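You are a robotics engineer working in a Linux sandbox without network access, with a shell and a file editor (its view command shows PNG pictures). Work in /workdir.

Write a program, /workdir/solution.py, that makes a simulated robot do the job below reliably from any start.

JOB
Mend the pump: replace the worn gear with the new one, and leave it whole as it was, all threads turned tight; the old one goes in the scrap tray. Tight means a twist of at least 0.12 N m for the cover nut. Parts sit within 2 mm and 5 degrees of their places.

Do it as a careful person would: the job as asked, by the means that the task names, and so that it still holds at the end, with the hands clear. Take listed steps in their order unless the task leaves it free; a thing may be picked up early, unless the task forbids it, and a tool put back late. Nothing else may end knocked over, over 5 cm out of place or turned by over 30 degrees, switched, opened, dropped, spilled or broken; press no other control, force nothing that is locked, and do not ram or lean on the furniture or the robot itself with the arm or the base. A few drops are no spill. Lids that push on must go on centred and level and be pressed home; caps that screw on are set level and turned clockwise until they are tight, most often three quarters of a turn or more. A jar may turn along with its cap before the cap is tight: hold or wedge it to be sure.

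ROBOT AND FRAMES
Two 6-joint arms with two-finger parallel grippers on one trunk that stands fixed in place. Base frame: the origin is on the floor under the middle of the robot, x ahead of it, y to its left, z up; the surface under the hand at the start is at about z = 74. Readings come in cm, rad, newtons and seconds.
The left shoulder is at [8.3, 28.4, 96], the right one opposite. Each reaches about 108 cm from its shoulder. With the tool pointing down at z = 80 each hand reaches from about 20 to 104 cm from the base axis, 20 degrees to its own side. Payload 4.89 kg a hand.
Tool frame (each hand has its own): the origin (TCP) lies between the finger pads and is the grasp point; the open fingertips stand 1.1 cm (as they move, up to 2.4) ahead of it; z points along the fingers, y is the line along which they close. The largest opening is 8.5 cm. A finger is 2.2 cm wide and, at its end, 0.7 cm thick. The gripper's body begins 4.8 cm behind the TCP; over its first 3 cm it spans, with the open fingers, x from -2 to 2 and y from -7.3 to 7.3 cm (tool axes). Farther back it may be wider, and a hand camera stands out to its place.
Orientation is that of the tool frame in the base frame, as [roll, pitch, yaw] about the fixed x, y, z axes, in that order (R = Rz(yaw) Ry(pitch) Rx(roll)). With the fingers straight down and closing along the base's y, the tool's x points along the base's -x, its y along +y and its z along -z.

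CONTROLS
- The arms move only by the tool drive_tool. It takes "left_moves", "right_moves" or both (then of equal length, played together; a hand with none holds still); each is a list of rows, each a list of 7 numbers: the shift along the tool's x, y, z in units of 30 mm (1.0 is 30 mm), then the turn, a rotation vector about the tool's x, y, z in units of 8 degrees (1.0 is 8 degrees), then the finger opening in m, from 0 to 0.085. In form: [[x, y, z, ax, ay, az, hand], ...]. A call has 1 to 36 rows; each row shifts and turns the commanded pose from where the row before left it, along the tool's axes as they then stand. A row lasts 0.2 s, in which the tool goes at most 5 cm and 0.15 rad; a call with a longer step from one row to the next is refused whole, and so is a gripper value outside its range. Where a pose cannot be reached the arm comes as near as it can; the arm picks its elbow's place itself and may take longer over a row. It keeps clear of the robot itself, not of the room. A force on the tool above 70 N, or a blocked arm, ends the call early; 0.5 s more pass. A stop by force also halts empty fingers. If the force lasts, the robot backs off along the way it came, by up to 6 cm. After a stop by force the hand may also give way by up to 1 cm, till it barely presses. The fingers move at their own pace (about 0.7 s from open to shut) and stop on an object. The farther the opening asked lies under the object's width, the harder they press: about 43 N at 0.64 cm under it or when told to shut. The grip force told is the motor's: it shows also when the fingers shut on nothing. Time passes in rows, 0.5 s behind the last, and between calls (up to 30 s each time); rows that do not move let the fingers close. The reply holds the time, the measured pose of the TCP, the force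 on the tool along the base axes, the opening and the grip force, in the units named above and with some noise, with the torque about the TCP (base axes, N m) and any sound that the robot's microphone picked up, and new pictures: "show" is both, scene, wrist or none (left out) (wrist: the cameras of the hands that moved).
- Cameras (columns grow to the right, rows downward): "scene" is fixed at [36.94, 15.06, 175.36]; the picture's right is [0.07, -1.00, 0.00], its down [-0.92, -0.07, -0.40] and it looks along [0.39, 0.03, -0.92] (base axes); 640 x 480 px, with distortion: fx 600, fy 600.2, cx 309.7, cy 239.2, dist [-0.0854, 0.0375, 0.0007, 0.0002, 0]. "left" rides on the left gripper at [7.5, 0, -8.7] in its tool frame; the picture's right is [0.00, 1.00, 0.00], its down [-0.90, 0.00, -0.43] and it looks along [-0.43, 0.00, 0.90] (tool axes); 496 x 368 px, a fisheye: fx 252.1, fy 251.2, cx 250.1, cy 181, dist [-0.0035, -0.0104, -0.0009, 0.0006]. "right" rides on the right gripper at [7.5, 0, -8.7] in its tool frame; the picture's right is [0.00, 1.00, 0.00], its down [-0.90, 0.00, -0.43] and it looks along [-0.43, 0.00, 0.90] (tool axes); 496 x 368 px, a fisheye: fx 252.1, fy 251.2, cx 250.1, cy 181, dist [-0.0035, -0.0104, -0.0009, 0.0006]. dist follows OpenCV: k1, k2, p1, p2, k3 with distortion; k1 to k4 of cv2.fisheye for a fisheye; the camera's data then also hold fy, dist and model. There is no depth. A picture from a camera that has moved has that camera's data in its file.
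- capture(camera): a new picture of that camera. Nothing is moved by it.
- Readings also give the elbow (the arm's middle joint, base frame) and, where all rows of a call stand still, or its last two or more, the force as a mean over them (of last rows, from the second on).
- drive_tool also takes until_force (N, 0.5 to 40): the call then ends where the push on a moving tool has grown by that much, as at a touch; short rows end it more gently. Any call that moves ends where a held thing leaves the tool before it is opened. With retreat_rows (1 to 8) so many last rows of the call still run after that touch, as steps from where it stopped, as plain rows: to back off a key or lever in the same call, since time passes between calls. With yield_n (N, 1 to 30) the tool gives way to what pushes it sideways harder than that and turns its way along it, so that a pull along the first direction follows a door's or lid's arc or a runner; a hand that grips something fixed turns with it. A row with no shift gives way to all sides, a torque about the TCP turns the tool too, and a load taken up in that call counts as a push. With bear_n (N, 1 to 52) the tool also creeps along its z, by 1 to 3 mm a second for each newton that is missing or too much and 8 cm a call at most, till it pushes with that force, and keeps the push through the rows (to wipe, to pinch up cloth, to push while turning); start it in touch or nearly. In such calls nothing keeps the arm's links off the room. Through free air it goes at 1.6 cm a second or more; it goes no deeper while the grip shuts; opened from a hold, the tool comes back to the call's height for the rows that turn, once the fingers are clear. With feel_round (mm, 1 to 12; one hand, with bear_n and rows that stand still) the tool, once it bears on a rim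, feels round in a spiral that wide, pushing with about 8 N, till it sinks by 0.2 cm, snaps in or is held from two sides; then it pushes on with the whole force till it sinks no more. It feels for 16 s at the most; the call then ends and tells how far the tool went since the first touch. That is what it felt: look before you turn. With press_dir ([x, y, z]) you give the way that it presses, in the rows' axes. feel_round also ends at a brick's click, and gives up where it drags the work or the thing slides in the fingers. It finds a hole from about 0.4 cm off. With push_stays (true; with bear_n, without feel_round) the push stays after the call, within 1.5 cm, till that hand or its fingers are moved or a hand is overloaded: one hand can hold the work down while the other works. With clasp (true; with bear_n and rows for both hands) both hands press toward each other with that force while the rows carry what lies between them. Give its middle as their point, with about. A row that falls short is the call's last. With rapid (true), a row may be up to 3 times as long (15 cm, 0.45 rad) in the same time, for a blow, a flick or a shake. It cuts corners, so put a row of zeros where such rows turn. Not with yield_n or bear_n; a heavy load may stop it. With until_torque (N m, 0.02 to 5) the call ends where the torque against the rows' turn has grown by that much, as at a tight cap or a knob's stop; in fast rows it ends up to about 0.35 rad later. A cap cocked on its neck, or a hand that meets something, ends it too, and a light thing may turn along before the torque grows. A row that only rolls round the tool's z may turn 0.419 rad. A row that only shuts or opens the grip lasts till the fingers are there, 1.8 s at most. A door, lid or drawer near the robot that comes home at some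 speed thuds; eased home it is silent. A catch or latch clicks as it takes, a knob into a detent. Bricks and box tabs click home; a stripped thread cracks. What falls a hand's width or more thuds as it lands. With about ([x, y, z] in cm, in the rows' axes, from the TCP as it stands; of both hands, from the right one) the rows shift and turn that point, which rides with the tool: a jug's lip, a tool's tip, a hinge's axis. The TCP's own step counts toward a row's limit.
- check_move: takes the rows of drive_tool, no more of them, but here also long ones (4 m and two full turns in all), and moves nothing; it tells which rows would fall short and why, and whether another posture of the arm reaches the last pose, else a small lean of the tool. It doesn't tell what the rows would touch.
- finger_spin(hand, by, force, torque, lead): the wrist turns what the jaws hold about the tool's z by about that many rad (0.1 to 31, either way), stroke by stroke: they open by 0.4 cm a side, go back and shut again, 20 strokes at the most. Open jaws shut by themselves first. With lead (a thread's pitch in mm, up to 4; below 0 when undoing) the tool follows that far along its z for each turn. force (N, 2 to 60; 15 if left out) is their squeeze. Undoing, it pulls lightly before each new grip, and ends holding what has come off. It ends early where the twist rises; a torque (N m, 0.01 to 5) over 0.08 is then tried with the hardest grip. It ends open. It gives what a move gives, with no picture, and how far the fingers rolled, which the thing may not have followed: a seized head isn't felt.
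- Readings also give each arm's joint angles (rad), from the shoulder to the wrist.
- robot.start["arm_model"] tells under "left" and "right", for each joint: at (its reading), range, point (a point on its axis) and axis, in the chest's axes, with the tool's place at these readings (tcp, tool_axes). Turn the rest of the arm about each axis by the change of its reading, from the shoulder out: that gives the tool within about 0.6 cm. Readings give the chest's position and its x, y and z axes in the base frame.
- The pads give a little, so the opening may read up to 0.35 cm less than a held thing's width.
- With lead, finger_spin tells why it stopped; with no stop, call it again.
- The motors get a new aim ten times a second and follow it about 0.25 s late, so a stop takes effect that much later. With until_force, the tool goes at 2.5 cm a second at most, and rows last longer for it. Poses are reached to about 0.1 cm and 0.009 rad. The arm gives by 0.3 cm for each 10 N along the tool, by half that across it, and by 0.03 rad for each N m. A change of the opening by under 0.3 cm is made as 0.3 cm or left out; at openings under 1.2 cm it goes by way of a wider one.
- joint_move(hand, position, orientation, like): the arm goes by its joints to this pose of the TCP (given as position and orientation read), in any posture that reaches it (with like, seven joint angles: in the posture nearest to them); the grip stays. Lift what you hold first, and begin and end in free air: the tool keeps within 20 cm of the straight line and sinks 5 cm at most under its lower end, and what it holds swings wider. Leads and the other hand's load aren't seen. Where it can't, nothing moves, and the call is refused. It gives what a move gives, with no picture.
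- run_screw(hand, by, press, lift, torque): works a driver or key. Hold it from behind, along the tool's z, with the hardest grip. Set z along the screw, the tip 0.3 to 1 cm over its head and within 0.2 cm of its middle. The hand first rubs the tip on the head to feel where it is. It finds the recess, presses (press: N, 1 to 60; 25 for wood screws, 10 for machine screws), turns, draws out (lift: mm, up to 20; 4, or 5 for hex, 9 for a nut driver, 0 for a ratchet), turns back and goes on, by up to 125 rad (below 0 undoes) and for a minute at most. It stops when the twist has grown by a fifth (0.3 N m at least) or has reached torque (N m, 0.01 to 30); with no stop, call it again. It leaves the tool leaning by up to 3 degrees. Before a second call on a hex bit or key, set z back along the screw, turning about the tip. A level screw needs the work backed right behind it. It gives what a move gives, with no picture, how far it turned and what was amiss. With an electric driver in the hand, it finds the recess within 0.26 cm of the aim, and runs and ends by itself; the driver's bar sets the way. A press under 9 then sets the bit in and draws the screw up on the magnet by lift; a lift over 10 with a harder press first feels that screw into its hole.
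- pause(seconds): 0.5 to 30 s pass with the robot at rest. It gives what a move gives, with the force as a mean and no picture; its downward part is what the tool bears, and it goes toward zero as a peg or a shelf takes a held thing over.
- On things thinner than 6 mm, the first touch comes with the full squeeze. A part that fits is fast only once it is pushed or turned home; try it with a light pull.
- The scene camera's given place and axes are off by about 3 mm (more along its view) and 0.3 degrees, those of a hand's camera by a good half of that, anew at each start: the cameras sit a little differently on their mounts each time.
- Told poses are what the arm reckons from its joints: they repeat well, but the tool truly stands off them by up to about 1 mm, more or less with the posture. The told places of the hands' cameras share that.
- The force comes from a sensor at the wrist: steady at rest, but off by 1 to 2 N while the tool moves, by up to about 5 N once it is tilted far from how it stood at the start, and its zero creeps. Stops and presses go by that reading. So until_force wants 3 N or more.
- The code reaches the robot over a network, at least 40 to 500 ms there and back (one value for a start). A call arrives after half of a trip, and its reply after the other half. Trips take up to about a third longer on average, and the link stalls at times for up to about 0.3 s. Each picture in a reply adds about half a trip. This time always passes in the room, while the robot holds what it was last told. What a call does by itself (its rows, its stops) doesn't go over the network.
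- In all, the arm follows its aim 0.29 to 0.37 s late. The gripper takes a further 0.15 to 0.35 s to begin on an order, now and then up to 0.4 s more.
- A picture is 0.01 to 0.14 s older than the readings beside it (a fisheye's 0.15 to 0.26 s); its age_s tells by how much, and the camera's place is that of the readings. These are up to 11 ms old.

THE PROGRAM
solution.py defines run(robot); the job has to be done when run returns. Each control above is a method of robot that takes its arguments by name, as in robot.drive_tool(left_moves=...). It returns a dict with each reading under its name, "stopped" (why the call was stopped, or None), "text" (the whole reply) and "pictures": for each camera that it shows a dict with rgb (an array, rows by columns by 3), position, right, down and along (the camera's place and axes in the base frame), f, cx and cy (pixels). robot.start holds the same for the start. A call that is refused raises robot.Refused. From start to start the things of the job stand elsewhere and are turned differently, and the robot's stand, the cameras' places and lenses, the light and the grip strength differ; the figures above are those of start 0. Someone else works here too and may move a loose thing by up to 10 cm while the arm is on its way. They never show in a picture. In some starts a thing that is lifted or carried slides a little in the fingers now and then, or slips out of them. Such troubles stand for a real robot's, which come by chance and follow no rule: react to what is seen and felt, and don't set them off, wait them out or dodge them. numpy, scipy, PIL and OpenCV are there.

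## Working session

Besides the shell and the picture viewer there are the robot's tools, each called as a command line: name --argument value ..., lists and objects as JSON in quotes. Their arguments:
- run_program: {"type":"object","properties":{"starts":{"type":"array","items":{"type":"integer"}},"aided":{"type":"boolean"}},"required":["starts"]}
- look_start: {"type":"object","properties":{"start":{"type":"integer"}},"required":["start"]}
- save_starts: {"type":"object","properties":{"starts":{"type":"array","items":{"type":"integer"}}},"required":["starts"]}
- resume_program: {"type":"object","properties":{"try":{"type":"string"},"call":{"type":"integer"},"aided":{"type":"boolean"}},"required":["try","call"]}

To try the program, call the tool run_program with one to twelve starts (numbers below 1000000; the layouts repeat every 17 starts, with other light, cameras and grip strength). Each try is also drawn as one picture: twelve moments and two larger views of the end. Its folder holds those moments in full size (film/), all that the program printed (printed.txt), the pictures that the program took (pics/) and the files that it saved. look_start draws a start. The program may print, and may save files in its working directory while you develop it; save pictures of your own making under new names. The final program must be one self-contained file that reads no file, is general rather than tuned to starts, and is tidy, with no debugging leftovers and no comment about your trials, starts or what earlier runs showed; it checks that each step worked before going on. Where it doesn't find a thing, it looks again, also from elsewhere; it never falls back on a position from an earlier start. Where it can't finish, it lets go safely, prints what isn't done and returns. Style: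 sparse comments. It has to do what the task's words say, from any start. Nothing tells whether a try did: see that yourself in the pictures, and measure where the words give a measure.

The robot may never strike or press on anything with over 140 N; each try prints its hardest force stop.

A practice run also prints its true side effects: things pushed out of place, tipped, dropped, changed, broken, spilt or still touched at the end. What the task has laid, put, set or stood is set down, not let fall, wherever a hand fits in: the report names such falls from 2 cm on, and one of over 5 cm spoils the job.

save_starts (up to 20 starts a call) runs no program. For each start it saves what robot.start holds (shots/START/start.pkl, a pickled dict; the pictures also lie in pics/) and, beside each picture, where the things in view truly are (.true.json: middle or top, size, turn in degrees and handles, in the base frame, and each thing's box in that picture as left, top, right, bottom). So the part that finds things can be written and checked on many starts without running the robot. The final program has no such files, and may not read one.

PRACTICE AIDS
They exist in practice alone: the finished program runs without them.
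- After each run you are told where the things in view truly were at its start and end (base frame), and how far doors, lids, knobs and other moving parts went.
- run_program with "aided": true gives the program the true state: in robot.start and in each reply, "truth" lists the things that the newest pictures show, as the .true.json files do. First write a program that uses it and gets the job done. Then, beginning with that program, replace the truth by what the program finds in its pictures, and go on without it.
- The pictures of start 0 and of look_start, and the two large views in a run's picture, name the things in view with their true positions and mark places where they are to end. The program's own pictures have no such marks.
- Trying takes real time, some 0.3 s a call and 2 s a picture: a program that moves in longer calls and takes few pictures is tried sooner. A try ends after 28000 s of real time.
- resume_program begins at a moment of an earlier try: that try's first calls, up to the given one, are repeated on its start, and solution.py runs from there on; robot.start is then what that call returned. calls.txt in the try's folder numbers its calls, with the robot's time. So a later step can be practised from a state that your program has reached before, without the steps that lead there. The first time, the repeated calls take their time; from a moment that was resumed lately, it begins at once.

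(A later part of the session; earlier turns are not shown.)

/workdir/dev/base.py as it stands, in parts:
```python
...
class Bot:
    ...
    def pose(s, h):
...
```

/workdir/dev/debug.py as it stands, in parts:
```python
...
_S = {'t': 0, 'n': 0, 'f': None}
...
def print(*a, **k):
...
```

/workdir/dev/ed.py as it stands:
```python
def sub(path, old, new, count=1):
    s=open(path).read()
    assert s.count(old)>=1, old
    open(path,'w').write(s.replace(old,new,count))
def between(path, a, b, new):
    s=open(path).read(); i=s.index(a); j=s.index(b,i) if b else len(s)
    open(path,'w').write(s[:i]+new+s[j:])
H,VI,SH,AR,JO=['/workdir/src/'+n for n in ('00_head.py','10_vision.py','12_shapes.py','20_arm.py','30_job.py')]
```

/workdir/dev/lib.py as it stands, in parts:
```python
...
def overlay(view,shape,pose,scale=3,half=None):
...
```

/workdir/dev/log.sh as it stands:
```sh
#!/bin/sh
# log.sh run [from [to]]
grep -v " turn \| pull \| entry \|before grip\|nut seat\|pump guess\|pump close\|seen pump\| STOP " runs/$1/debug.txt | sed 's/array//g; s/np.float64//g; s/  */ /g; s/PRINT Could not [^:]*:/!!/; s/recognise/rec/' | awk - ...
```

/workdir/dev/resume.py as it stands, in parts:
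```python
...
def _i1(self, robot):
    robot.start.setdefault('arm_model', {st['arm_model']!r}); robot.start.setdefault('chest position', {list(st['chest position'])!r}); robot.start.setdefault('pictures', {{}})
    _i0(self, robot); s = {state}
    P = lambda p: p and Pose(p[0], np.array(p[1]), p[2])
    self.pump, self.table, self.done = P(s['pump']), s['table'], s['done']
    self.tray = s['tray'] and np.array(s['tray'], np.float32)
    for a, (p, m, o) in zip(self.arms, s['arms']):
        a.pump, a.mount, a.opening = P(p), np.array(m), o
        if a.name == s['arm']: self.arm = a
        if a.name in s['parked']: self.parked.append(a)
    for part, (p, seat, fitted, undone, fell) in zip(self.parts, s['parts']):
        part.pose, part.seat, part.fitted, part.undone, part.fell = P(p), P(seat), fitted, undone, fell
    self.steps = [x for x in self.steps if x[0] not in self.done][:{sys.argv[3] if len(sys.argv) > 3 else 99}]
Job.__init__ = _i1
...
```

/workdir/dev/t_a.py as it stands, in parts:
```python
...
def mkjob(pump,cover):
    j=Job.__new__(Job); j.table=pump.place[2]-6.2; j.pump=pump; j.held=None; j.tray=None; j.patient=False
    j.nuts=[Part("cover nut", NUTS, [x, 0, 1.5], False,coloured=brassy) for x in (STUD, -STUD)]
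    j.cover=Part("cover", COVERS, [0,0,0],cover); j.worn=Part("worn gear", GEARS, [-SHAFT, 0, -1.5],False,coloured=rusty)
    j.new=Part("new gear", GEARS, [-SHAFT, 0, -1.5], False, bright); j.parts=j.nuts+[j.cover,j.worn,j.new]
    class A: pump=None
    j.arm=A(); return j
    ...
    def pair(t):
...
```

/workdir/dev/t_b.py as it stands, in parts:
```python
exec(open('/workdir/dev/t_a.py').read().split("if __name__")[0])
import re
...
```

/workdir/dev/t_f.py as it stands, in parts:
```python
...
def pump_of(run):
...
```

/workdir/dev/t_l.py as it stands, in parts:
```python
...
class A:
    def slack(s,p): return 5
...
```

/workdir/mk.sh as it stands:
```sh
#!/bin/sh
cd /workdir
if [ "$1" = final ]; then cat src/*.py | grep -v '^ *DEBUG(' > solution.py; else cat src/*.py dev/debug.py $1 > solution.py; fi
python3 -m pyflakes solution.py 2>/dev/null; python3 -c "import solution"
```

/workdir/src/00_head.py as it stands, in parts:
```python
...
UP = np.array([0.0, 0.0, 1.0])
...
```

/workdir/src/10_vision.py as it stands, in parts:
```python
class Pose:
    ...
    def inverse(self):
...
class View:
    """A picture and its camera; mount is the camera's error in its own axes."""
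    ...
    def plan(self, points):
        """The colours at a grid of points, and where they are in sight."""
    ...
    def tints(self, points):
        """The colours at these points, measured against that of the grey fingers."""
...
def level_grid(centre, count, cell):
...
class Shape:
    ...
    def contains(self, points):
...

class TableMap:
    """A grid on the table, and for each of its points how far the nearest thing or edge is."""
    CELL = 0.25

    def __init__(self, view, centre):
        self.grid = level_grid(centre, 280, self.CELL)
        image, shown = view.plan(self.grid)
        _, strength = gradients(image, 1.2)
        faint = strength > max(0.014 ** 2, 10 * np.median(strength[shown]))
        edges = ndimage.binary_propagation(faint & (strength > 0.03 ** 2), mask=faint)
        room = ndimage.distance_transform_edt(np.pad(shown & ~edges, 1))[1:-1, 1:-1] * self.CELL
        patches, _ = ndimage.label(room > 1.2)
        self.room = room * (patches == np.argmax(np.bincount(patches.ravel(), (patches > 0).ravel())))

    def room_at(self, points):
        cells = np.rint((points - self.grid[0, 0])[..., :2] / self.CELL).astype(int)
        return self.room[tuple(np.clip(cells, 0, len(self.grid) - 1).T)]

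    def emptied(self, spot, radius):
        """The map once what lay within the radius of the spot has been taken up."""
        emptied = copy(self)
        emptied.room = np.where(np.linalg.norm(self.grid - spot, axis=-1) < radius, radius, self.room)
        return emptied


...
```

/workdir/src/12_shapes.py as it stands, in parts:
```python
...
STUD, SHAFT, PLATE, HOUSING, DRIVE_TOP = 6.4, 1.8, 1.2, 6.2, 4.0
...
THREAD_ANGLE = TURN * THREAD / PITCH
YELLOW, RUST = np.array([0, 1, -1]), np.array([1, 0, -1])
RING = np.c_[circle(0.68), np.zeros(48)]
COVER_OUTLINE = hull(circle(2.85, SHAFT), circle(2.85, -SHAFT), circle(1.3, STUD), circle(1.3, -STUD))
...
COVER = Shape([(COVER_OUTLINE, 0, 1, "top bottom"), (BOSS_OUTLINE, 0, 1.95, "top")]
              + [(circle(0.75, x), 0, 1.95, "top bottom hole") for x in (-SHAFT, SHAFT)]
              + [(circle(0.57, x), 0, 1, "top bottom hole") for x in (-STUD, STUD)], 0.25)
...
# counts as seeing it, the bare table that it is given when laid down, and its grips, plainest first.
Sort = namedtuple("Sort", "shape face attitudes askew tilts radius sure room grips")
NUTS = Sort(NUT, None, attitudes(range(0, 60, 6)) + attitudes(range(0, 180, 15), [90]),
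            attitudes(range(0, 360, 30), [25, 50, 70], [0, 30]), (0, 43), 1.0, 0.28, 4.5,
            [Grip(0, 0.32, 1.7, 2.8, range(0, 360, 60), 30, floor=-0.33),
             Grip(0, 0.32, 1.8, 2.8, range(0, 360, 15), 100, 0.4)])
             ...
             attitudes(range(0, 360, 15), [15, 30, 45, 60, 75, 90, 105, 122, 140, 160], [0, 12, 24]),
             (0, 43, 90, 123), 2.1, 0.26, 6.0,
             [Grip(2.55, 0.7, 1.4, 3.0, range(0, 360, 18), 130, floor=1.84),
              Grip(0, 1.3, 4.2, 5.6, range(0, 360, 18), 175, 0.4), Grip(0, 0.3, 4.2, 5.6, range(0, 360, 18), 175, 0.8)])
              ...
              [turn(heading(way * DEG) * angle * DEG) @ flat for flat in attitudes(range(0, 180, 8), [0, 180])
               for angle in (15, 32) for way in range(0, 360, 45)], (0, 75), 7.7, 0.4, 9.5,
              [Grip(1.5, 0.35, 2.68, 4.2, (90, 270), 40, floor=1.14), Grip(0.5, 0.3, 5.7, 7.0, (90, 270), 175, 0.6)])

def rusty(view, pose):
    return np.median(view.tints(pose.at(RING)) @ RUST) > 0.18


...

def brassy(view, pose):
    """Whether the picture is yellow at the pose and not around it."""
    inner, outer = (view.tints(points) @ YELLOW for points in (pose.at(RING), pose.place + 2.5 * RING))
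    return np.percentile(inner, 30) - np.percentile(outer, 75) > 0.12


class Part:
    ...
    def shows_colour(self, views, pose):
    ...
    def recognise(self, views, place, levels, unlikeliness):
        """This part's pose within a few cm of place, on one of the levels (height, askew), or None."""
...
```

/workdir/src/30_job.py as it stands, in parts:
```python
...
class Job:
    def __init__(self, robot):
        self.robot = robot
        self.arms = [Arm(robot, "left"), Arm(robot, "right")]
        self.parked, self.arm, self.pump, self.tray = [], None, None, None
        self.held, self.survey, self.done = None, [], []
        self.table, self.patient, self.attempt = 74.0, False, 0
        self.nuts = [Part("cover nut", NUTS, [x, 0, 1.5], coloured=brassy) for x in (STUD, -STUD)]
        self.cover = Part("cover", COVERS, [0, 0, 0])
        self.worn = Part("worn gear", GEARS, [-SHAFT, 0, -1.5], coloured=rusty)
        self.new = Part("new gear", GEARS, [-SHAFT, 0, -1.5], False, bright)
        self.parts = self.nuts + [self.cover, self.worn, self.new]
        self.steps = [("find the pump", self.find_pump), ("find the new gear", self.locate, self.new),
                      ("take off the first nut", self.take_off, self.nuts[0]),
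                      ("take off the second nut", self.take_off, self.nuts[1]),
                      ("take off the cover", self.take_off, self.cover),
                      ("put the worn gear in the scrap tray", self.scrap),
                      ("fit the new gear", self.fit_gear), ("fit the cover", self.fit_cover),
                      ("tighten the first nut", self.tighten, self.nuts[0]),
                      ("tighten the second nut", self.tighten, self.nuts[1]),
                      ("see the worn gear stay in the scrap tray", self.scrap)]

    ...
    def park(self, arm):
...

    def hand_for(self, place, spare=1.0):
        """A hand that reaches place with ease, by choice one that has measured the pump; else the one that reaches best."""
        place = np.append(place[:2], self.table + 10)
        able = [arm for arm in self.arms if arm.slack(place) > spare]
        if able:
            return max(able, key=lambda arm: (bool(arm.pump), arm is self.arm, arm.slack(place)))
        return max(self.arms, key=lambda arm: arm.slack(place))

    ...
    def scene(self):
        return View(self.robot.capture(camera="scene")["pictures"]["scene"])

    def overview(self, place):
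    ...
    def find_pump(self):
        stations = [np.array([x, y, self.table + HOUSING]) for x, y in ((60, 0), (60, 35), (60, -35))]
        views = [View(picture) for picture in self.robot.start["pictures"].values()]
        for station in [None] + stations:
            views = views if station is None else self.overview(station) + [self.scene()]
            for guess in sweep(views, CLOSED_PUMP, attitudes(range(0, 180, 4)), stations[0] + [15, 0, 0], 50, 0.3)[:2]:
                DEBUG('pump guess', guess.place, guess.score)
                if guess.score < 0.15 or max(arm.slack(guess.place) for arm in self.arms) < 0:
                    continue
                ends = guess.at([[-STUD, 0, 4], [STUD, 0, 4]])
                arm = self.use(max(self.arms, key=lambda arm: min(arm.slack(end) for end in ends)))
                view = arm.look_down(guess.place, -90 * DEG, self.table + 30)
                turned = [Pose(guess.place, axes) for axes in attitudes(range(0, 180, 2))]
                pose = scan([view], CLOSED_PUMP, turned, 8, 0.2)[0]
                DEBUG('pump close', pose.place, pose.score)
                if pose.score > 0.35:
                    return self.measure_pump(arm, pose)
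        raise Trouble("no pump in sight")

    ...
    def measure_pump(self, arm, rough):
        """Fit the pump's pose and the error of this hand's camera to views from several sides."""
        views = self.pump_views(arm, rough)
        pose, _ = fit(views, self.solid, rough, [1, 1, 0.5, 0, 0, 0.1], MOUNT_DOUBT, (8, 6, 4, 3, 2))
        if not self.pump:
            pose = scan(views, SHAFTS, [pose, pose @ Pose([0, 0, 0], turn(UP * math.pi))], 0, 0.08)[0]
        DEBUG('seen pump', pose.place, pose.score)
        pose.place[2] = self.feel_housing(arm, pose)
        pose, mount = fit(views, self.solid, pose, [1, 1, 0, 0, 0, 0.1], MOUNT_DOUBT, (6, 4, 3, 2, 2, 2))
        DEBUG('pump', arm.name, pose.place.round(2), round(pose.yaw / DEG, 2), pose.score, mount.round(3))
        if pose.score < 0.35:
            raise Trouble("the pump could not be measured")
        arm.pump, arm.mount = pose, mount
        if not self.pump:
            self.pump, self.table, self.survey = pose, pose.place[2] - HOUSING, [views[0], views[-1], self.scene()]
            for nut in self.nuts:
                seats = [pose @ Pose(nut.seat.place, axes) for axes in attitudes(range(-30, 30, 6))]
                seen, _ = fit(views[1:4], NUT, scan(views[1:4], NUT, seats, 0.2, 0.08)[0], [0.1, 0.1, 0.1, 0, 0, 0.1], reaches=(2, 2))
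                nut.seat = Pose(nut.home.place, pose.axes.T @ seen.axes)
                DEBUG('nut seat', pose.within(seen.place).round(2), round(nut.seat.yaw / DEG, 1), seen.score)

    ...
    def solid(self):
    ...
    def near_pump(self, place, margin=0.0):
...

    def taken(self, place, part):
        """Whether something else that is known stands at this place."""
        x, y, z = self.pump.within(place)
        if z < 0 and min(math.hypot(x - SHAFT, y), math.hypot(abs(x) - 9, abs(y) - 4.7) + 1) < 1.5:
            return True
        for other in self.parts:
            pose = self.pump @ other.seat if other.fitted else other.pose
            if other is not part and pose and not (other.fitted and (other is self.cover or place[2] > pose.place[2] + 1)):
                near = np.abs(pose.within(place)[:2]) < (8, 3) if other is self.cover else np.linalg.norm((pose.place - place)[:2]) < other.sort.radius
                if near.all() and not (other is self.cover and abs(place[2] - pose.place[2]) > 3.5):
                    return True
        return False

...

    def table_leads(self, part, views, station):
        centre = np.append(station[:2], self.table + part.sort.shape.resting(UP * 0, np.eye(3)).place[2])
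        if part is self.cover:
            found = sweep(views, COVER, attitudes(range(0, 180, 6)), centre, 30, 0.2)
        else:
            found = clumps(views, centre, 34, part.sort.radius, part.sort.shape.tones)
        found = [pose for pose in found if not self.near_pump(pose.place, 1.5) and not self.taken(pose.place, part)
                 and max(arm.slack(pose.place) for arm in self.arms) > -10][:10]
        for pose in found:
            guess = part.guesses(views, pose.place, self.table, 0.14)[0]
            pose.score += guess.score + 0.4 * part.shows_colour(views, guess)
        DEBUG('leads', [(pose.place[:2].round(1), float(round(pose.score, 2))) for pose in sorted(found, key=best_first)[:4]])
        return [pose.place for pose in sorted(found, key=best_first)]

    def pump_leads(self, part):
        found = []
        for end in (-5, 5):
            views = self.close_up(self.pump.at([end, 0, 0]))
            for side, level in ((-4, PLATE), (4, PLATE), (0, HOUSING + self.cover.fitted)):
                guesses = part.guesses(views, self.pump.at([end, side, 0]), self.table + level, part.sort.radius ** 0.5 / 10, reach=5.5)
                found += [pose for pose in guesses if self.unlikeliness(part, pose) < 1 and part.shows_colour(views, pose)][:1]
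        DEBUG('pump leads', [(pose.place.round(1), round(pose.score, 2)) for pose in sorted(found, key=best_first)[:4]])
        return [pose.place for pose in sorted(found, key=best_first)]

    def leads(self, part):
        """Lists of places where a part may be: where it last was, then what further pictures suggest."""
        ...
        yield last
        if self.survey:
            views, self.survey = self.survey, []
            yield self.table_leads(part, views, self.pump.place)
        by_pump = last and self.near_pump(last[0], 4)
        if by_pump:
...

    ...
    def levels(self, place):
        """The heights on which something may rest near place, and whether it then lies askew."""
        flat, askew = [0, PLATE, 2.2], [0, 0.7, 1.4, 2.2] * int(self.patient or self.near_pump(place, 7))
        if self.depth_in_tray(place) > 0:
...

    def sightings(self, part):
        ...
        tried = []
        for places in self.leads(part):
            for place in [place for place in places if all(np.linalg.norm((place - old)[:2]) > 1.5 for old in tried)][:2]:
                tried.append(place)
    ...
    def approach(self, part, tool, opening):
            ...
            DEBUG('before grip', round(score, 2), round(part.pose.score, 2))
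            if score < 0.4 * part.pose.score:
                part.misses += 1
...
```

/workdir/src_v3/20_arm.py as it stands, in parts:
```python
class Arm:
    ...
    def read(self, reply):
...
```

View /workdir/v/a.png

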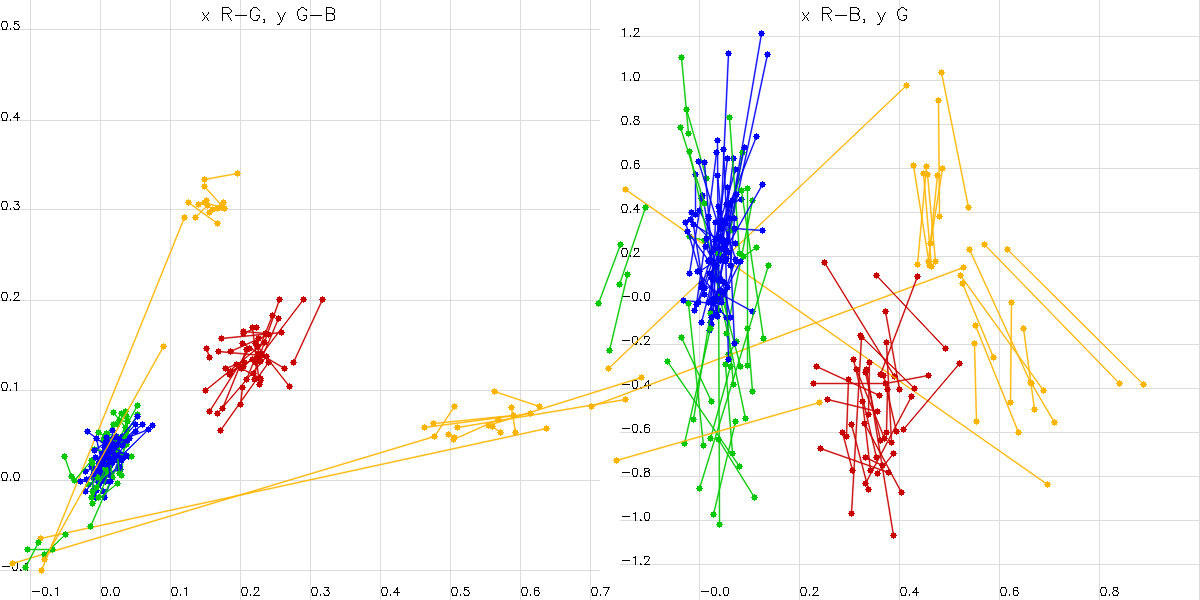

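```bash
cd /workdir && python3 - <<'EOF'
exec(open('dev/ed.py').read())
between(SH,'def rusty(view, pose):','def brassy(','''def has_hue(hue, view, pose):
    """Whether red less green and green less blue are about these at the pose."""
    return np.linalg.norm(hue + np.diff(np.median(view.tints(pose.at(RING)), axis=0))) < 0.12


''')
sub(SH,'''YELLOW, RUST = np.array([0, 1, -1]), np.array([1, 0, -1])
''','''YELLOW, RUST, STEEL = (0, 1, -1), (0.22, 0.13), (0.02, 0.03)
''')
sub(SH,'range(0, 360, 18), 130, floor=1.84)','range(0, 360, 18), 95, floor=1.84)')
sub(JO,'coloured=rusty)','coloured=partial(has_hue, RUST))')
sub(JO,'False, bright)','False, partial(has_hue, STEEL))')
sub(JO,'score < 0.4 * part.pose.score','score < 0.3 * part.pose.score')
sub(JO,'[0, 0.7, 1.4, 2.2] * int(self.patient or self.near_pump(place, 7))','[0, 0.7, 1.4, 2.2]')
sub(VI,'''class TableMap:''','''def changes(before, after, centre):
    """Where two pictures of the fixed camera differ, as poses scored by the area."""
    grid = level_grid(centre, 400, 0.3)
    (old, shown), (new, _) = before.plan(grid), after.plan(grid)
    change = cv2.GaussianBlur(new - old, (0, 0), 1.2)
    changed = shown & (np.abs(change - np.median(change[shown], axis=0)).max(-1) > 0.1)
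    patches, count = ndimage.label(ndimage.binary_closing(changed, iterations=2))
    return [Pose(points.mean(0), score=len(points) * 0.3 ** 2) for k in range(count) for points in [grid[patches == k + 1]]]


class TableMap:''')
sub(JO,'''        return View(self.robot.capture(camera="scene")["pictures"]["scene"])
''','''        """The fixed camera's picture with both hands out of the way."""
        for arm in self.arms:
            self.park(arm)
        return View(self.robot.capture(camera="scene")["pictures"]["scene"])
''')
sub(JO,'''            self.pump, self.table, self.survey = pose, pose.place[2] - HOUSING, [views[0], views[-1], self.scene()]
''','''            self.pump, self.table, self.first_scene = pose, pose.place[2] - HOUSING, self.scene()
            self.survey = [views[0], views[-1], self.first_scene]
''')
sub(JO,'self.held, self.survey, self.done = None, [], []','self.held, self.first_scene, self.survey, self.done = None, None, [], []')
sub(JO,'''    def pump_leads(self, part):''','''    def change_leads(self, part):
        found = [pose for pose in changes(self.first_scene, self.scene(), self.pump.place - UP * 4.5)
                 if pose.score > 0.15 * part.sort.area and max(arm.slack(pose.place) for arm in self.arms) > -10]
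        DEBUG('changes', [(pose.place[:2].round(1), round(pose.score, 1)) for pose in found])
        found.sort(key=lambda pose: abs(math.log(pose.score / part.sort.area)) + self.taken(pose.place, part))
        return [pose.place for pose in found]

    def pump_leads(self, part):''')
sub(JO,'''        if self.survey:
            views, self.survey = self.survey, []
            yield self.table_leads(part, views, self.pump.place)
''','''        yield self.change_leads(part) if last else self.table_leads(part, self.survey, self.pump.place)
''')
sub(JO,'for old in tried)][:2]:','for old in tried)][:3]:')
sub(SH,'tilts radius sure room grips','tilts radius area sure room grips')
sub(SH,'(0, 43), 1.0, 0.28','(0, 43), 1.0, 3.5, 0.28')
sub(SH,'2.1, 0.26, 6.0','2.1, 20, 0.26, 6.0')
sub(SH,'7.7, 0.4, 9.5','7.7, 70, 0.4, 9.5')
s=open('dev/t_a.py').read().replace('False, bright)','False, partial(has_hue,STEEL))').replace('coloured=rusty','coloured=partial(has_hue,RUST)'); open('dev/t_a.py','w').write(s)
s=open('dev/debug.py').read()+'''
_scene = Job.scene
def _sc(self):
    v = _scene(self); _pk.dump(v.__dict__ | {'told': (v.told.place, v.told.axes), 'camera': None}, open(f"scene_t{_S['t']:.0f}.pkl", 'wb')); return v
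Job.scene = _sc
'''
open('dev/debug.py','w').write(s)
s=open('dev/resume.py').read().replace("""    self.steps = [x for""","""    d = _pk.loads({open(sorted(glob.glob(f'/workdir/runs/{run}/scene_t*'),key=lambda f:int(f.split('_t')[-1][:-4]))[0],'rb').read()!r}); v = View.__new__(View); v.__dict__.update(d); v.told = v.camera = Pose(*d['told']); self.first_scene = v
    self.steps = [x for""")
open('dev/resume.py','w').write(s)
EOF
cat > dev/t_n.py <<'EOF'
exec(open('/workdir/dev/t_f.py').read().split("if __name__=='__main__':\n  ims")[0])
DEBUG=lambda *a: print(*a)
run='029_start13'; vs=pair(run,395.7); j=mkjob(pump_of(run),False); j.new.pose=Pose([63.4,3,76.7])
for at in ([62.5,4.1,76],[64,2,76],[61,6,76]):
    at=np.array(at,float); t0=time.time()
    p=j.cover.recognise(vs,at,j.levels(at),partial(j.unlikeliness,j.cover)); print(time.time()-t0)
j.new.pose=None
p=j.cover.recognise(vs,at,j.levels(at),partial(j.unlikeliness,j.cover))
grid([overlay(v,COVER,p or Pose(at),2,120) for v in vs],2,'/workdir/v/a.png')
EOF
python3 dev/t_n.py
```

```text
recognise cover [(0.33, array([64.69,  1.23, 77.78]), 168, -50.9)]
27.39000177383423
recognise cover [(np.float64(0.33), array([62.46,  5.28, 77.55]), 27, 105.9)]
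36.923410415649414
recognise cover [(np.float64(0.33), array([64.  ,  9.06, 76.54]), 169, -93.2)]
30.288806676864624
recognise cover [(np.float64(0.75), array([62.12,  3.97, 75.28]), 28, 111.2)]
```

```bash
cd /workdir && python3 - <<'EOF'
exec(open('dev/ed.py').read())
between(JO,'    def taken(self, place, part):','    def table_leads(','''    def others_at(self, place, part):
        """The other parts that were last seen at this place."""
        poses = {other: self.pump @ other.seat if other.fitted else other.pose for other in self.parts if other is not part}
        return [other for other, pose in poses.items() if pose and np.linalg.norm(pose.place - place) < other.sort.radius]

    def unlikeliness(self, part, pose, rough=False):
        """0 for a part resting on the table or the pump, a little on anything else, 1 where it cannot be."""
        corners, local = part.sort.shape.corners, self.pump.inverse() @ pose
        twin = part.sort is NUTS and any(other.sort is NUTS for other in self.others_at(pose.place, part))
        inside = self.solid.contains(local.at(0.85 * corners) + UP * 0.3).mean() > (0.2 if rough else 0.04)
        lowered = local.at(corners) - UP * (1.7 if rough else 0.7)
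        afloat = lowered[:, 2].min() > -HOUSING and not self.solid.contains(lowered).any()
        return 1 if twin or inside or (afloat and self.near_pump(pose.place, 2)) else 0.1 * afloat

''')
sub(JO,'''        found = [pose for pose in found if not self.near_pump(pose.place, 1.5) and not self.taken(pose.place, part)
                 and max(arm.slack(pose.place) for arm in self.arms) > -10][:10]
''','''        found = [pose for pose in found if not self.near_pump(pose.place, 1.5) and self.reach_left(pose.place) > -10][:14]
''')
sub(JO,'''0.4 * part.shows_colour(views, guess)
''','''0.4 * part.shows_colour(views, guess) - 0.3 * len(self.others_at(guess.place, part))
''')
sub(JO,'and max(arm.slack(pose.place) for arm in self.arms) > -10]','and self.reach_left(pose.place) > -10]')
sub(JO,'self.taken(pose.place, part))','len(self.others_at(pose.place, part)))')
sub(JO,'max(arm.slack(guess.place) for arm in self.arms) < 0','self.reach_left(guess.place) < 0')
sub(JO,'''    def hand_for(self, place, spare=1.0):''','''    def reach_left(self, place):
        return max(arm.slack(place) for arm in self.arms)

    def hand_for(self, place, spare=1.0):''')
EOF
(cat dev/stress.py; echo "SEED, DROPS = 4, {'cover nut': 1, 'cover': 2, 'worn gear': 2, 'new gear': 2}") > dev/x.py; ./mk.sh dev/x.py; rm -rf runs/00* runs/01[0-7]*
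```

```text
(no output)
```

run_program --starts '[13,7,5,10]' --aided true

```text
start 13: the program ran to its end; ended at 3068 s after 742 calls; force stops 0; side effects: none; picture: runs/030_start13/film.png
truly, at the start (base frame, cm): long drive gear middle [73.5, 6.8, 80.1], turned -90.0 degrees; new gear middle [63.4, 3.0, 77.1], turned 149.0 degrees; pump cover middle [73.5, 5.0, 81.2], turned -90.0 degrees; cover nut middle [73.5, 11.4, 81.7], turned -90.0 degrees; cover nut middle [73.5, -1.4, 81.7], turned -90.0 degrees; worn gear middle [73.5, 3.2, 79.1], turned -72.0 degrees; scrap tray top [73.5, -28.5, 74.4], turned -90.0 degrees; scrap tray middle [73.5, -28.5, 75.5], turned -90.0 degrees; steel parts tray middle [74.0, 31.5, 74.7], turned -90.0 degrees; wooden gear block middle [73.5, -14.0, 75.1], turned -90.0 degrees
truly, at the end (base frame, cm): long drive gear middle [73.5, 6.8, 80.1], turned -90.0 degrees; new gear middle [58.5, -6.2, 76.1], turned -91.0 degrees; pump cover middle [50.0, 23.6, 75.0], turned 100.0 degrees; cover nut middle [63.8, 22.5, 74.5], turned -92.0 degrees; cover nut middle [65.9, -3.2, 74.9], turned -138.0 degrees; worn gear middle [73.1, 3.1, 81.3], turned 65.0 degrees; scrap tray top [73.5, -28.5, 74.4], turned -90.0 degrees; steel parts tray middle [74.0, 31.5, 74.7], turned -90.0 degrees; wooden gear block middle [73.5, -14.0, 75.1], turned -90.0 degrees; leaflet middle [110.0, -4.3, 87.3], turned -98.0 degrees
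Could not take off the first nut yet: the cover nut slipped out of the fingers.
Could not take off the second nut yet: the cover nut slipped out of the fingers.
Could not take off the cover yet: the cover slipped out of the fingers.
Could not take off the cover yet: the cover slipped out of the fingers.
Could not take off the cover yet: no hand can get at the cover.
Could not take off the cover yet: the cover has moved.
Could not take off the cover yet: the cover slipped out of the fingers.
Could not take off the cover yet: the cover has moved.
Could not take off the cover yet: the cover slipped out of the fingers.
Could not take off the cover yet: the cover has moved.
Could not put the worn gear in the scrap tray yet: the worn gear slipped out of the fingers.
Could not put the worn gear in the scrap tray yet: the worn gear slipped out of the fingers.
Could not put the worn gear in the scrap tray yet: the worn gear is not in sight.
Could not put the worn gear in the scrap tray yet: the worn gear is not in sight.
Could not put the worn gear in the scrap tray yet: the worn gear is not in sight.

start 7: the program ran to its end; ended at 2835 s after 706 calls; force stops 0; side effects: none; picture: runs/030_start7/film.png
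truly, at the start (base frame, cm): long drive gear middle [78.5, -18.2, 80.1], turned -90.0 degrees; new gear middle [89.8, -11.4, 77.1], turned 52.0 degrees; pump cover middle [78.5, -20.0, 81.2], turned -90.0 degrees; cover nut middle [78.5, -13.6, 81.7], turned -90.0 degrees; cover nut middle [78.5, -26.4, 81.7], turned -90.0 degrees; worn gear middle [78.5, -21.8, 79.1], turned -72.0 degrees; scrap tray top [78.5, -53.5, 74.4], turned -90.0 degrees; scrap tray middle [78.5, -53.5, 75.5], turned -90.0 degrees; wooden gear block middle [78.5, -39.0, 75.1], turned -90.0 degrees; steel parts tray middle [79.0, 6.5, 74.7], turned -90.0 degrees
truly, at the end (base frame, cm): long drive gear middle [78.5, -18.2, 80.1], turned -92.0 degrees; new gear middle [89.8, -11.4, 77.1], turned 52.0 degrees; pump cover middle [57.5, 2.1, 75.0], turned 175.0 degrees; cover nut middle [69.0, -11.3, 74.8], turned -119.0 degrees; cover nut middle [57.4, -22.8, 74.5], turned 103.0 degrees; worn gear middle [78.1, -21.6, 80.9], turned -158.0 degrees; scrap tray top [78.5, -53.5, 74.4], turned -90.0 degrees; steel parts tray middle [78.6, 6.4, 74.7], turned -88.0 degrees
Could not take off the first nut yet: the cover nut slipped out of the fingers.
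Could not take off the second nut yet: the cover nut slipped out of the fingers.
Could not take off the cover yet: the cover slipped out of the fingers.
Could not take off the cover yet: something is in the way at the cover.
Could not take off the cover yet: the fingers missed the cover.
Could not take off the cover yet: the fingers missed the cover.
Could not take off the cover yet: no hand can get at the cover.
Could not put the worn gear in the scrap tray yet: the worn gear slipped out of the fingers.
Could not put the worn gear in the scrap tray yet: the worn gear is not in sight.

start 5: the program ran to its end; ended at 2844 s after 828 calls; force stops 0; side effects: none; picture: runs/030_start5/film.png
truly, at the start (base frame, cm): long drive gear middle [58.5, 21.8, 80.1], turned -90.0 degrees; new gear middle [45.4, 11.6, 76.2], turned 40.0 degrees; pump cover middle [58.5, 20.0, 81.2], turned -90.0 degrees; cover nut middle [58.5, 26.4, 81.7], turned -90.0 degrees; cover nut middle [58.5, 13.6, 81.7], turned -90.0 degrees; worn gear middle [58.5, 18.2, 79.1], turned -72.0 degrees; scrap tray top [58.5, -13.5, 74.4], turned -90.0 degrees; scrap tray middle [58.5, -13.5, 75.5], turned -90.0 degrees; wooden gear block middle [49.7, 1.6, 75.1], turned -83.0 degrees; steel parts tray middle [59.0, 46.5, 74.7], turned -90.0 degrees; leaflet middle [81.9, 26.7, 87.3], turned -84.0 degrees
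truly, at the end (base frame, cm): long drive gear middle [58.5, 21.8, 80.1], turned -93.0 degrees; new gear middle [43.2, 5.0, 76.1], turned -108.0 degrees; pump cover middle [34.0, 40.2, 75.0], turned 83.0 degrees; cover nut middle [41.1, 30.6, 74.5], turned 172.0 degrees; cover nut middle [30.3, 8.8, 74.5], turned 86.0 degrees; worn gear middle [58.6, -13.6, 77.5], turned -93.0 degrees; scrap tray top [58.5, -13.5, 74.4], turned -90.0 degrees; wooden gear block middle [49.9, 0.8, 75.1], turned -78.0 degrees; scrap tray middle [58.5, -13.5, 75.5], turned -90.0 degrees
Could not take off the first nut yet: the cover nut slipped out of the fingers.
Could not take off the second nut yet: the cover nut slipped out of the fingers.
Could not take off the cover yet: the cover slipped out of the fingers.
Could not take off the cover yet: something is in the way at the cover.
Could not put the worn gear in the scrap tray yet: the worn gear slipped out of the fingers.
Could not put the worn gear in the scrap tray yet: the worn gear slipped out of the fingers.
Could not fit the new gear yet: the new gear slipped out of the fingers.
Could not fit the new gear yet: the fingers missed the new gear.
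Could not fit the new gear yet: the new gear slipped out of the fingers.
Could not fit the new gear yet: the new gear slipped out of the fingers.
Could not fit the new gear yet: the new gear slipped out of the fingers.
Could not fit the new gear yet: the fingers missed the new gear.
Could not fit the new gear yet: something is in the way at the new gear.
Could not fit the new gear yet: something is in the way at the new gear.
Could not fit the new gear yet: something is in the way at the new gear.
Could not fit the new gear yet: the left hand did not get to its place (out of reach).

start 10: the program ran to its end; ended at 3142 s after 777 calls; force stops 0; side effects: pump idler worn on the floor; pump idler worn was dropped, not set down; picture: runs/030_start10/film.png
truly, at the start (base frame, cm): long drive gear middle [73.5, 26.8, 80.1], turned -90.0 degrees; new gear middle [60.2, 22.9, 77.1], turned -169.0 degrees; pump cover middle [73.5, 25.0, 81.2], turned -90.0 degrees; cover nut middle [73.5, 31.4, 81.7], turned -90.0 degrees; cover nut middle [73.5, 18.6, 81.7], turned -90.0 degrees; worn gear middle [73.5, 23.2, 79.1], turned -72.0 degrees; scrap tray top [73.5, -8.5, 74.4], turned -90.0 degrees; steel parts tray middle [74.0, 51.5, 74.7], turned -90.0 degrees; scrap tray middle [73.5, -8.5, 75.5], turned -90.0 degrees; wooden gear block middle [73.5, 6.0, 75.1], turned -90.0 degrees
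truly, at the end (base frame, cm): long drive gear middle [73.5, 26.8, 80.1], turned -90.0 degrees; new gear middle [55.8, 18.5, 76.1], turned 118.0 degrees; pump cover middle [49.7, 44.0, 75.0], turned -36.0 degrees; cover nut middle [58.5, 33.5, 74.5], turned -89.0 degrees; cover nut middle [58.5, 11.0, 74.5], turned 114.0 degrees; worn gear middle [110.8, -68.4, 2.1], turned -138.0 degrees; scrap tray top [73.5, -8.5, 74.4], turned -90.0 degrees; steel parts tray middle [74.0, 51.5, 74.7], turned -90.0 degrees
Could not take off the first nut yet: the cover nut slipped out of the fingers.
Could not take off the second nut yet: the cover nut slipped out of the fingers.
Could not take off the cover yet: the cover slipped out of the fingers.
Could not put the worn gear in the scrap tray yet: the worn gear slipped out of the fingers.
Could not put the worn gear in the scrap tray yet: the worn gear is not in sight.
Could not put the worn gear in the scrap tray yet: the worn gear is not in sight.
Could not put the worn gear in the scrap tray yet: the worn gear is not in sight.
Could not put the worn gear in the scrap tray yet: the worn gear is not in sight.
```

```bash
cd /workdir; echo 13; dev/log.sh 030_start13 | grep -v STEP | awk '$1>1000' | grep -A16 "DROP worn" | cut -c1-170 | head -40;  echo 7; dev/log.sh 030_start7 | grep -v STEP | grep -A8 "DROP worn" | cut -c1-170 | head -20; echo 10; dev/log.sh 030_start10 | grep -A3 "DROP worn" | cut -c1-170
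```

```text
13
7
2157.8 DROP worn gear [-5.5 -0.1 7.7] -> [((-1.6, 0.4, 0.6), 90)]
2157.8 SLIP worn gear [ 78.56 -25.5 87.96] [-5.51 -0.06 7.71]
2157.8 !! the worn gear slipped out of the fingers.
2165.4 on seat worn gear 0.05 [0.01 0.09 0.02] 4.7
2165.4 rec worn gear [(0.35, ([ 78.34, -21.93, 80.94]), 96, -106.2)]
2199.4 tray [ 78.52 -53.59]
2205.5 on seat worn gear 0.05 [-0.15 0.1 -0.03] 9.0
2205.5 rec worn gear [(0.26, ([ 78.44, -21.94, 80.94]), 87, -167.5)]
2240.1 changes [(([ 31.4, -59. ]), 25.6), (([ 35.8, -46.3]), 87.2), (([58. , 1.6]), 96.7), (([ 57.9, -22.7]), 8.6), (([ 69.5, -11.5]), 9.0), (([71.5, 
10
 421.1 DROP worn gear [-6.6 -0.1 7.7] -> [((-44.1, -29.7, -4.1), 90), ((-46.4, -31.0, -4.1), 90)]
 421.1 SLIP worn gear [73.52 18.42 87.92] [-6.65 -0.07 7.73]
 421.1 !! the worn gear slipped out of the fingers.
 423.2 STEP put the worn gear in the scrap tray
```

```bash
cd /workdir && echo 13; dev/log.sh 030_start13 | grep -v "STEP\|SLIP\|pump left\|mount" | cut -c1-135 | awk '$1>290 && $1<1500' | head -80
```

```text
13
 291.0 !! the cover slipped out of the fingers.
 298.7 on seat cover 0.8 [0.04 0.05 0. ] -0.5
 311.1 gripped cover 2.68 [ 0.01 -0.01 -0.02] [-0.7 0.1 -0.4] lean 0 pitch 0
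 314.2 lay cover 0 [52.53 13.49 74.08] 0 0 1.1
 318.5 DROP cover [0.2 0.4 5.1] -> [((-8.2, 7.6, -5.4), 90), ((0.5, 8.2, -5.2), 177), ((17.5, 9.8, -5.8), 0)]
 318.5 !! the cover slipped out of the fingers.
 326.6 on seat cover 0.21 [-0.24 -0.18 2.46] 1.1
 326.6 rec cover [(0.31, ([73.38, 5.23, 84.26]), 171, -90.2)]
 361.6 changes [(([66.2, 2.3]), 276.6)]
 368.7 rec cover [((0.86), ([65.42, 5.6 , 76.17]), 180, -99.8)]
 381.3 drag cover True [-0.02 0.05 -0.06] [-0.97 0.26 0. ] 0
 385.4 dragged [-3.7 1.03 -0.18] [ 3.6 -0.7 5. ]
 386.6 !! no hand can get at the cover.
 394.8 rec cover [((0.9), ([61.73, 6.51, 76.18]), 180, -100.6)]
 409.6 !! the cover has moved.
 424.0 rec cover [((0.89), ([61.73, 6.46, 76.18]), 180, -100.5)]
 439.1 gripped cover 5.68 [ 0.01 -0.03 0. ] [ 0.9 1.5 -1.5] lean 50 pitch 130
 441.0 !! the cover slipped out of the fingers.
 451.0 rec cover [((0.89), ([61.63, 6.42, 76.19]), 180, -100.2)]
 466.0 !! the cover has moved.
 481.5 rec cover [((0.89), ([61.61, 6.42, 76.19]), 180, -100.2)]
 497.1 gripped cover 5.72 [ 0. 0. -0.03] [ 1.3 0.6 -1.5] lean 50 pitch 130
 498.9 lay cover 75 [49.53 26.99 74.08] 0 55 5.5
 500.9 !! the cover slipped out of the fingers.
 510.4 rec cover [((0.89), ([63.32, 8.14, 76.18]), 180, -65.7)]
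 519.9 !! the cover has moved.
 529.3 rec cover [((0.9), ([63.29, 8.17, 76.09]), 180, -66.0)]
 543.9 gripped cover 5.68 [-0.03 -0. -0.02] [ 0.1 0.5 -2.2] lean 50 pitch 130
 545.7 lay cover 75 [49.53 26.99 74.08] -15 55 6.5
 557.0 set down True [ 0.01 -0.1 -0.04]
 566.6 tray [ 73.23 -28.61]
 580.3 gripped worn gear 1.36 [-0.01 -0.01 0.02] [-1.7 2.7 0.3] lean 0 pitch 0
 588.2 DROP worn gear [-6.3 -0. 7.8] -> [((-6.5, -0.0, 5.1), 0)]
 588.2 !! the worn gear slipped out of the fingers.
 602.5 rec worn gear [(0.22, ([73.85, -0.72, 84.65]), 157, -144.3)]
 637.8 changes [(([49.4, 23.1]), 93.4), (([59.3, -6.2]), 70.7), (([62.7, 2.3]), 56.2), (([63.6, 22.1]), 10.0), (([74.7, 3.5]), 99.8)]
 644.5 rec worn gear []
 670.2 rec worn gear []
 693.6 on seat worn gear 0.04 [0.22 0.08 3.89] 22.6
 693.6 rec worn gear []
 734.6 pump leads []
 744.3 leads [(([97.4, 2. ]), 1.05), (([60.4, -6. ]), 0.58), (([65.4, 20.9]), 0.54), (([52.2, 16.4]), 0.51)]
 759.4 rec worn gear [((0.34), ([98.99, 0.33, 76.04]), 90, 31.6)]
 783.6 tray [ 73.23 -28.61]
 790.4 rec worn gear [((0.29), ([98.99, 0.37, 76.01]), 89, -156.6)]
 820.9 gripped worn gear 1.36 [ 0.02 -0.05 -0.04] [ 0.7 0.1 -2.5] lean 34 pitch 55
 822.6 lay worn gear 0 [55.53 5.99 74.08] -90 55 4.5
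 829.2 DROP worn gear [-2.6 -1.2 8.8] -> [((-1.9, 0.4, 1.0), 38)]
 829.2 !! the worn gear slipped out of the fingers.
 838.0 on seat worn gear 0.08 [0.17 0.17 1.8 ] 32.2
 838.0 rec worn gear [(0.21, ([73.55, 3.15, 81.15]), 43, -154.4)]
 872.9 changes [(([49.4, 23.1]), 92.9), (([57.4, -6.8]), 49.3), (([62.6, 2.3]), 57.1), (([63.6, 22.1]), 10.1), (([65.4, -3.4]), 8.6), (
 880.7 rec worn gear []
 905.2 rec worn gear []
 928.6 on seat worn gear 0.07 [0.23 0.17 0.26] 11.6
 928.6 rec worn gear [(0.24, ([73.48, 3.21, 80.93]), 40, -114.5)]
 969.8 pump leads [(([72.1, 5.5, 82.3]), 0.27), (([72.1, 4.5, 82.3]), 0.22)]
 976.0 on seat worn gear 0.1 [-0.02 0.1 0.26] 22.1
 976.0 rec worn gear [(0.22, ([72.1 , 5.02, 81.35]), 99, -70.7)]
1010.3 on seat worn gear 0.08 [-0.08 -0.14 0.87] 12.4
1010.3 rec worn gear [(0.19, ([71.94, 5.09, 81.49]), 93, -77.4)]
1048.0 leads [(([ 78.5, -23.1]), 0.8), (([60.9, -6.2]), 0.62), (([65.5, 21.1]), 0.53), (([52.2, 16. ]), 0.53)]
1082.3 rec worn gear [((0.18), ([ 78.19, -24.95, 76.7 ]), 105, 102.8)]
1110.6 rec worn gear []
1134.4 rec worn gear []
1160.7 leads [(([60.8, -6. ]), 0.63), (([65.5, 21.3]), 0.56), (([52.2, 16.5]), 0.51), (([55.8, -6.5]), 0.47)]
1175.0 rec worn gear []
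1198.8 rec worn gear []
1222.3 rec worn gear []
1248.7 leads [(([ 66.8, -11. ]), 0.82), (([56.3, -6. ]), 0.69), (([51.3, 16.5]), 0.61), (([65.4, 20.8]), 0.57)]
1263.6 rec worn gear []
1287.4 rec worn gear []
1310.8 rec worn gear []
1338.8 leads [(([ 79.9, -33.9]), 0.56), (([56.2, -7.4]), 0.54), (([60.5, -7.4]), 0.54), (([ 80.2, -23.6]), 0.5)]
1360.6 rec worn gear [((0.18), ([ 77.87, -29.46, 76.56]), 43, 113.4)]
1384.6 rec worn gear [((0.18), ([ 77.32, -24.24, 76.6 ]), 82, 63.7)]
1416.0 rec worn gear []
1444.7 leads [(([50.8, 20.1]), 0.55), (([64.7, 23. ]), 0.52), (([66.5, 40.6]), 0.47), (([79.9, 22.2]), 0.43)]
1455.8 rec worn gear []
1480.0 rec worn gear []
```

```bash
cd /workdir && echo 7; dev/log.sh 030_start7 | grep -v "STEP\|SLIP\|pump left\|mount\|leads\|on seat" | cut -c1-125 | awk '$1>290 && $1<2100' | awk '!/rec cover \[\(+0\.[012]/' | head -40; echo 5;  dev/log.sh 030_start5 | grep -v "STEP\|SLIP\|pump left\|mount\|leads\|on seat\|changes" | cut -c1-125 | awk '/DROP new/{f=1} f' | awk '!/rec new gear \[\(+0\.[01]/ && !/gear \[\]/' | head -60
```

```text
7
 295.5 lay cover nut 0 [ 63.52 -26.49 74.06] -120 0 0.1
 299.7 DROP cover nut [-6.4 0.6 5.6] -> [((-2.8, 21.1, -5.8), 180), ((8.7, 9.5, -5.5), 90)]
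 299.7 !! the cover nut slipped out of the fingers.
 307.7 rec cover nut [((0.15), ([ 79.93, -21.4 , 74.55]), 0, 11.6)]
 317.7 changes [(([ 29.5, -60.1]), 53.6), (([ 35.2, -48.7]), 127.1), (([ 31.9, -61.7]), 0.7), (([ 38.5, -70.7]), 6.3), (([ 43
 323.7 rec cover nut []
 331.8 rec cover nut []
 342.2 rec cover nut []
 360.9 rec cover nut [(0.45, ([ 68.95, -11.44, 76.06]), 90, 155.1)]
 373.6 gripped cover 2.68 [-0.02 0. 0.01] [-0.7 -0.9 1.8] lean 0 pitch 0
 376.7 lay cover 0 [56.02 -9.99 74.06] 0 0 1.2
 381.1 DROP cover [1.4 3.1 5.1] -> [((-2.8, 21.1, -5.8), 180), ((8.7, 9.5, -5.5), 90), ((9.7, 1.8, -2.1), 61)]
 381.1 !! the cover slipped out of the fingers.
 388.7 rec cover [(0.3, ([ 78.06, -18.82, 82.26]), 13, 88.6)]
 423.1 changes [(([ 37.6, -42.3]), 51.0), (([ 69.6, -11.5]), 10.5), (([ 79., -15.]), 193.2)]
 452.8 rec cover [(0.3, ([ 78.63, -18.34, 81.97]), 168, -93.1)]
 520.3 rec cover [(0.31, ([ 78.59, -20.37, 84.86]), 165, -91.2)]
 554.7 rec cover [(0.3, ([ 78.58, -18.87, 84.02]), 145, -91.5)]
 589.1 rec cover [(0.37, ([ 77.15, -10.57, 77.22]), 33, 48.2)]
 676.7 rec cover [(0.4, ([ 77.16, -10.65, 77.55]), 35, 47.2)]
 705.2 gripped cover 4.24 [-0.17 0.23 0.52] [-1.1 0. 1.2] lean 36 pitch 5
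 707.2 !! something is in the way at the cover.
 714.9 rec cover [(0.36, ([ 77.13, -10.65, 77.03]), 33, 41.5)]
 737.5 changes [(([ 31.1, -59.3]), 33.3), (([ 35.6, -48.1]), 113.3), (([ 69.7, -11.6]), 10.8), (([ 79.1, -14.9]), 195.1)]
 838.0 rec cover [(0.3, ([ 79.02, -23.22, 82.21]), 180, -72.1)]
 906.6 rec cover [(0.38, ([ 77.12, -10.54, 77.6 ]), 32, 47.2)]
1078.9 rec cover [((0.3), ([102.08, -34.1 , 75.55]), 34, 86.4)]
1103.3 rec cover [(0.4, ([ 77.22, -10.67, 76.48]), 31, 42.1)]
1281.7 rec cover [((0.3), ([ 78.1 , -38.98, 76.03]), 180, -17.4)]
1410.9 gripped cover 0.0 [-0.07 0.35 0.36] [ 0.4 2.1 -1.9] lean 37 pitch 20
1413.9 !! the fingers missed the cover.
1429.5 rec cover [((0.67), ([76.84, -7.3 , 76.27]), 173, -174.6)]
1447.5 gripped cover 6.08 [-0.06 0.02 0.05] [-0.2 1.4 5.6] lean 46 pitch 130
1450.0 !! the fingers missed the cover.
1458.3 rec cover [((0.66), ([76.77, -7.47, 76.02]), 180, -176.6)]
1469.0 drag cover True [0.06 0.05 0.95] [-0.97 0.26 0. ] 0
1473.2 dragged [-3.8 1.06 0.56] [1.6 0.4 6. ]
1474.3 !! no hand can get at the cover.
1481.8 rec cover [((0.66), ([74.98, -7.42, 76.05]), 173, -3.9)]
1488.5 changes [(([ 37.4, -42.7]), 56.8), (([ 40.6, -54.4]), 10.5), (([ 76.9, -12.8]), 211.8), (([71.5, 12. ]), 29.1), (([86.
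5
1525.2 DROP new gear [-5. 4.9 7.8] -> [((-15.0, 15.4, -4.1), 90)]
1525.2 !! the new gear slipped out of the fingers.
1532.5 rec new gear [((0.24), ([52.9 , 17.66, 77.19]), 72, 141.7)]
1573.9 rec new gear [((0.21), ([70.87, 79.62, 75.81]), 89, 97.3)]
1658.2 rec new gear [(0.27, ([55.03, 20.44, 80.4 ]), 77, 99.0)]
1700.6 gripped new gear 0.0 [-0. 0.03 0. ] [1.6 0.1 0.4] lean 15 pitch 75
1703.4 !! the fingers missed the new gear.
1711.2 rec new gear [(0.25, ([56.89, 20.44, 81.57]), 100, -68.6)]
1775.7 rec new gear [((0.24), ([54.98, 80.8 , 76.02]), 90, -89.7)]
1839.5 rec new gear [(0.26, ([55.02, 20.44, 80.41]), 77, 99.8)]
1873.8 rec new gear [(0.29, ([55. , 20.16, 80.68]), 73, 98.4)]
1908.2 rec new gear [(0.22, ([63.01, 16.35, 80.65]), 63, -44.5)]
1961.8 rec new gear [((0.46), ([42.9 , 5.05, 76.03]), 90, 70.9)]
1968.4 drive -2.7 0.696977972984314 [ 1.8 -0. -1.5]
1973.9 rec new gear [((0.5), ([42.94, 5.06, 76.03]), 90, 70.7)]
1986.1 gripped new gear 2.96 [0.02 0.02 0.84] [ 1.9 -0.6 1. ] lean 0 pitch 90
1988.2 !! something is in the way at the new gear.
1996.0 drive -2.4 0.6867241859436035 [ 1.8 -0. -1.5]
2001.5 rec new gear [((0.5), ([42.92, 5.09, 76.03]), 90, 70.8)]
2013.8 gripped new gear 5.59 [0.06 0.04 1.23] [ 1.3 -1. 0.9] lean 0 pitch 90
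2016.0 !! something is in the way at the new gear.
2024.0 drive -2.7 0.6741756200790405 [ 1.81 0.01 -1.5 ]
2029.5 rec new gear [((0.47), ([42.97, 5.04, 76.08]), 90, 71.4)]
2042.2 rec new gear [((0.25), ([60.1 , 79.66, 76.46]), 97, -52.6)]
2135.6 rec new gear [((0.47), ([42.95, 5.04, 76.12]), 90, 70.8)]
2166.1 rec new gear [((0.22), ([34.73, 38.83, 76.03]), 88, 173.3)]
2203.1 rec new gear [(0.23, ([55.07, 20. , 80.82]), 91, -171.1)]
2237.3 rec new gear [(0.21, ([57.02, 20.93, 81.97]), 92, -79.5)]
2271.7 rec new gear [(0.21, ([62.05, 22.25, 80.2 ]), 44, -54.7)]
2324.2 rec new gear [((0.57), ([42.85, 5.13, 76.2 ]), 90, 72.9)]
2335.9 gripped new gear 2.96 [ 0.94 -0.31 1.51] [ 0.1 -1.1 1.5] lean 35 pitch 55
2338.1 !! something is in the way at the new gear.
2346.0 drive -3.0 0.6636564135551453 [ 1.79 -0.06 -1.5 ]
2351.9 rec new gear [((0.54), ([42.98, 5.11, 76.2 ]), 90, 72.2)]
2387.2 rec new gear [((0.27), ([56.17, 80.72, 76.14]), 90, -90.0)]
2453.8 rec new gear [((0.47), ([42.94, 5.02, 76.07]), 90, 70.6)]
2483.2 rec new gear [((0.22), ([34.78, 38.88, 76.1 ]), 90, 178.4)]
2521.0 rec new gear [(0.24, ([57.01, 20.43, 82.34]), 93, -31.1)]
2555.2 rec new gear [(0.25, ([55.04, 20.24, 80.63]), 76, 99.0)]
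2589.7 rec new gear [(0.22, ([54.45, 15.73, 81.48]), 121, -94.9)]
2641.4 rec new gear [((0.28), ([91.35, 12.35, 76.51]), 100, 120.3)]
2665.2 rec new gear [((0.22), ([91.41, 20.69, 76.16]), 90, 0.0)]
2731.0 rec new gear [((0.2), ([54.52, 36.75, 76.14]), 82, -126.9)]
2754.5 rec new gear [(0.23, ([52.7 , 13.09, 77.97]), 106, -145.7)]
2777.9 rec new gear [((0.24), ([20.51, 12.13, 75.87]), 90, -179.8)]
2841.3 !! the left hand did not get to its place (out of reach).
```

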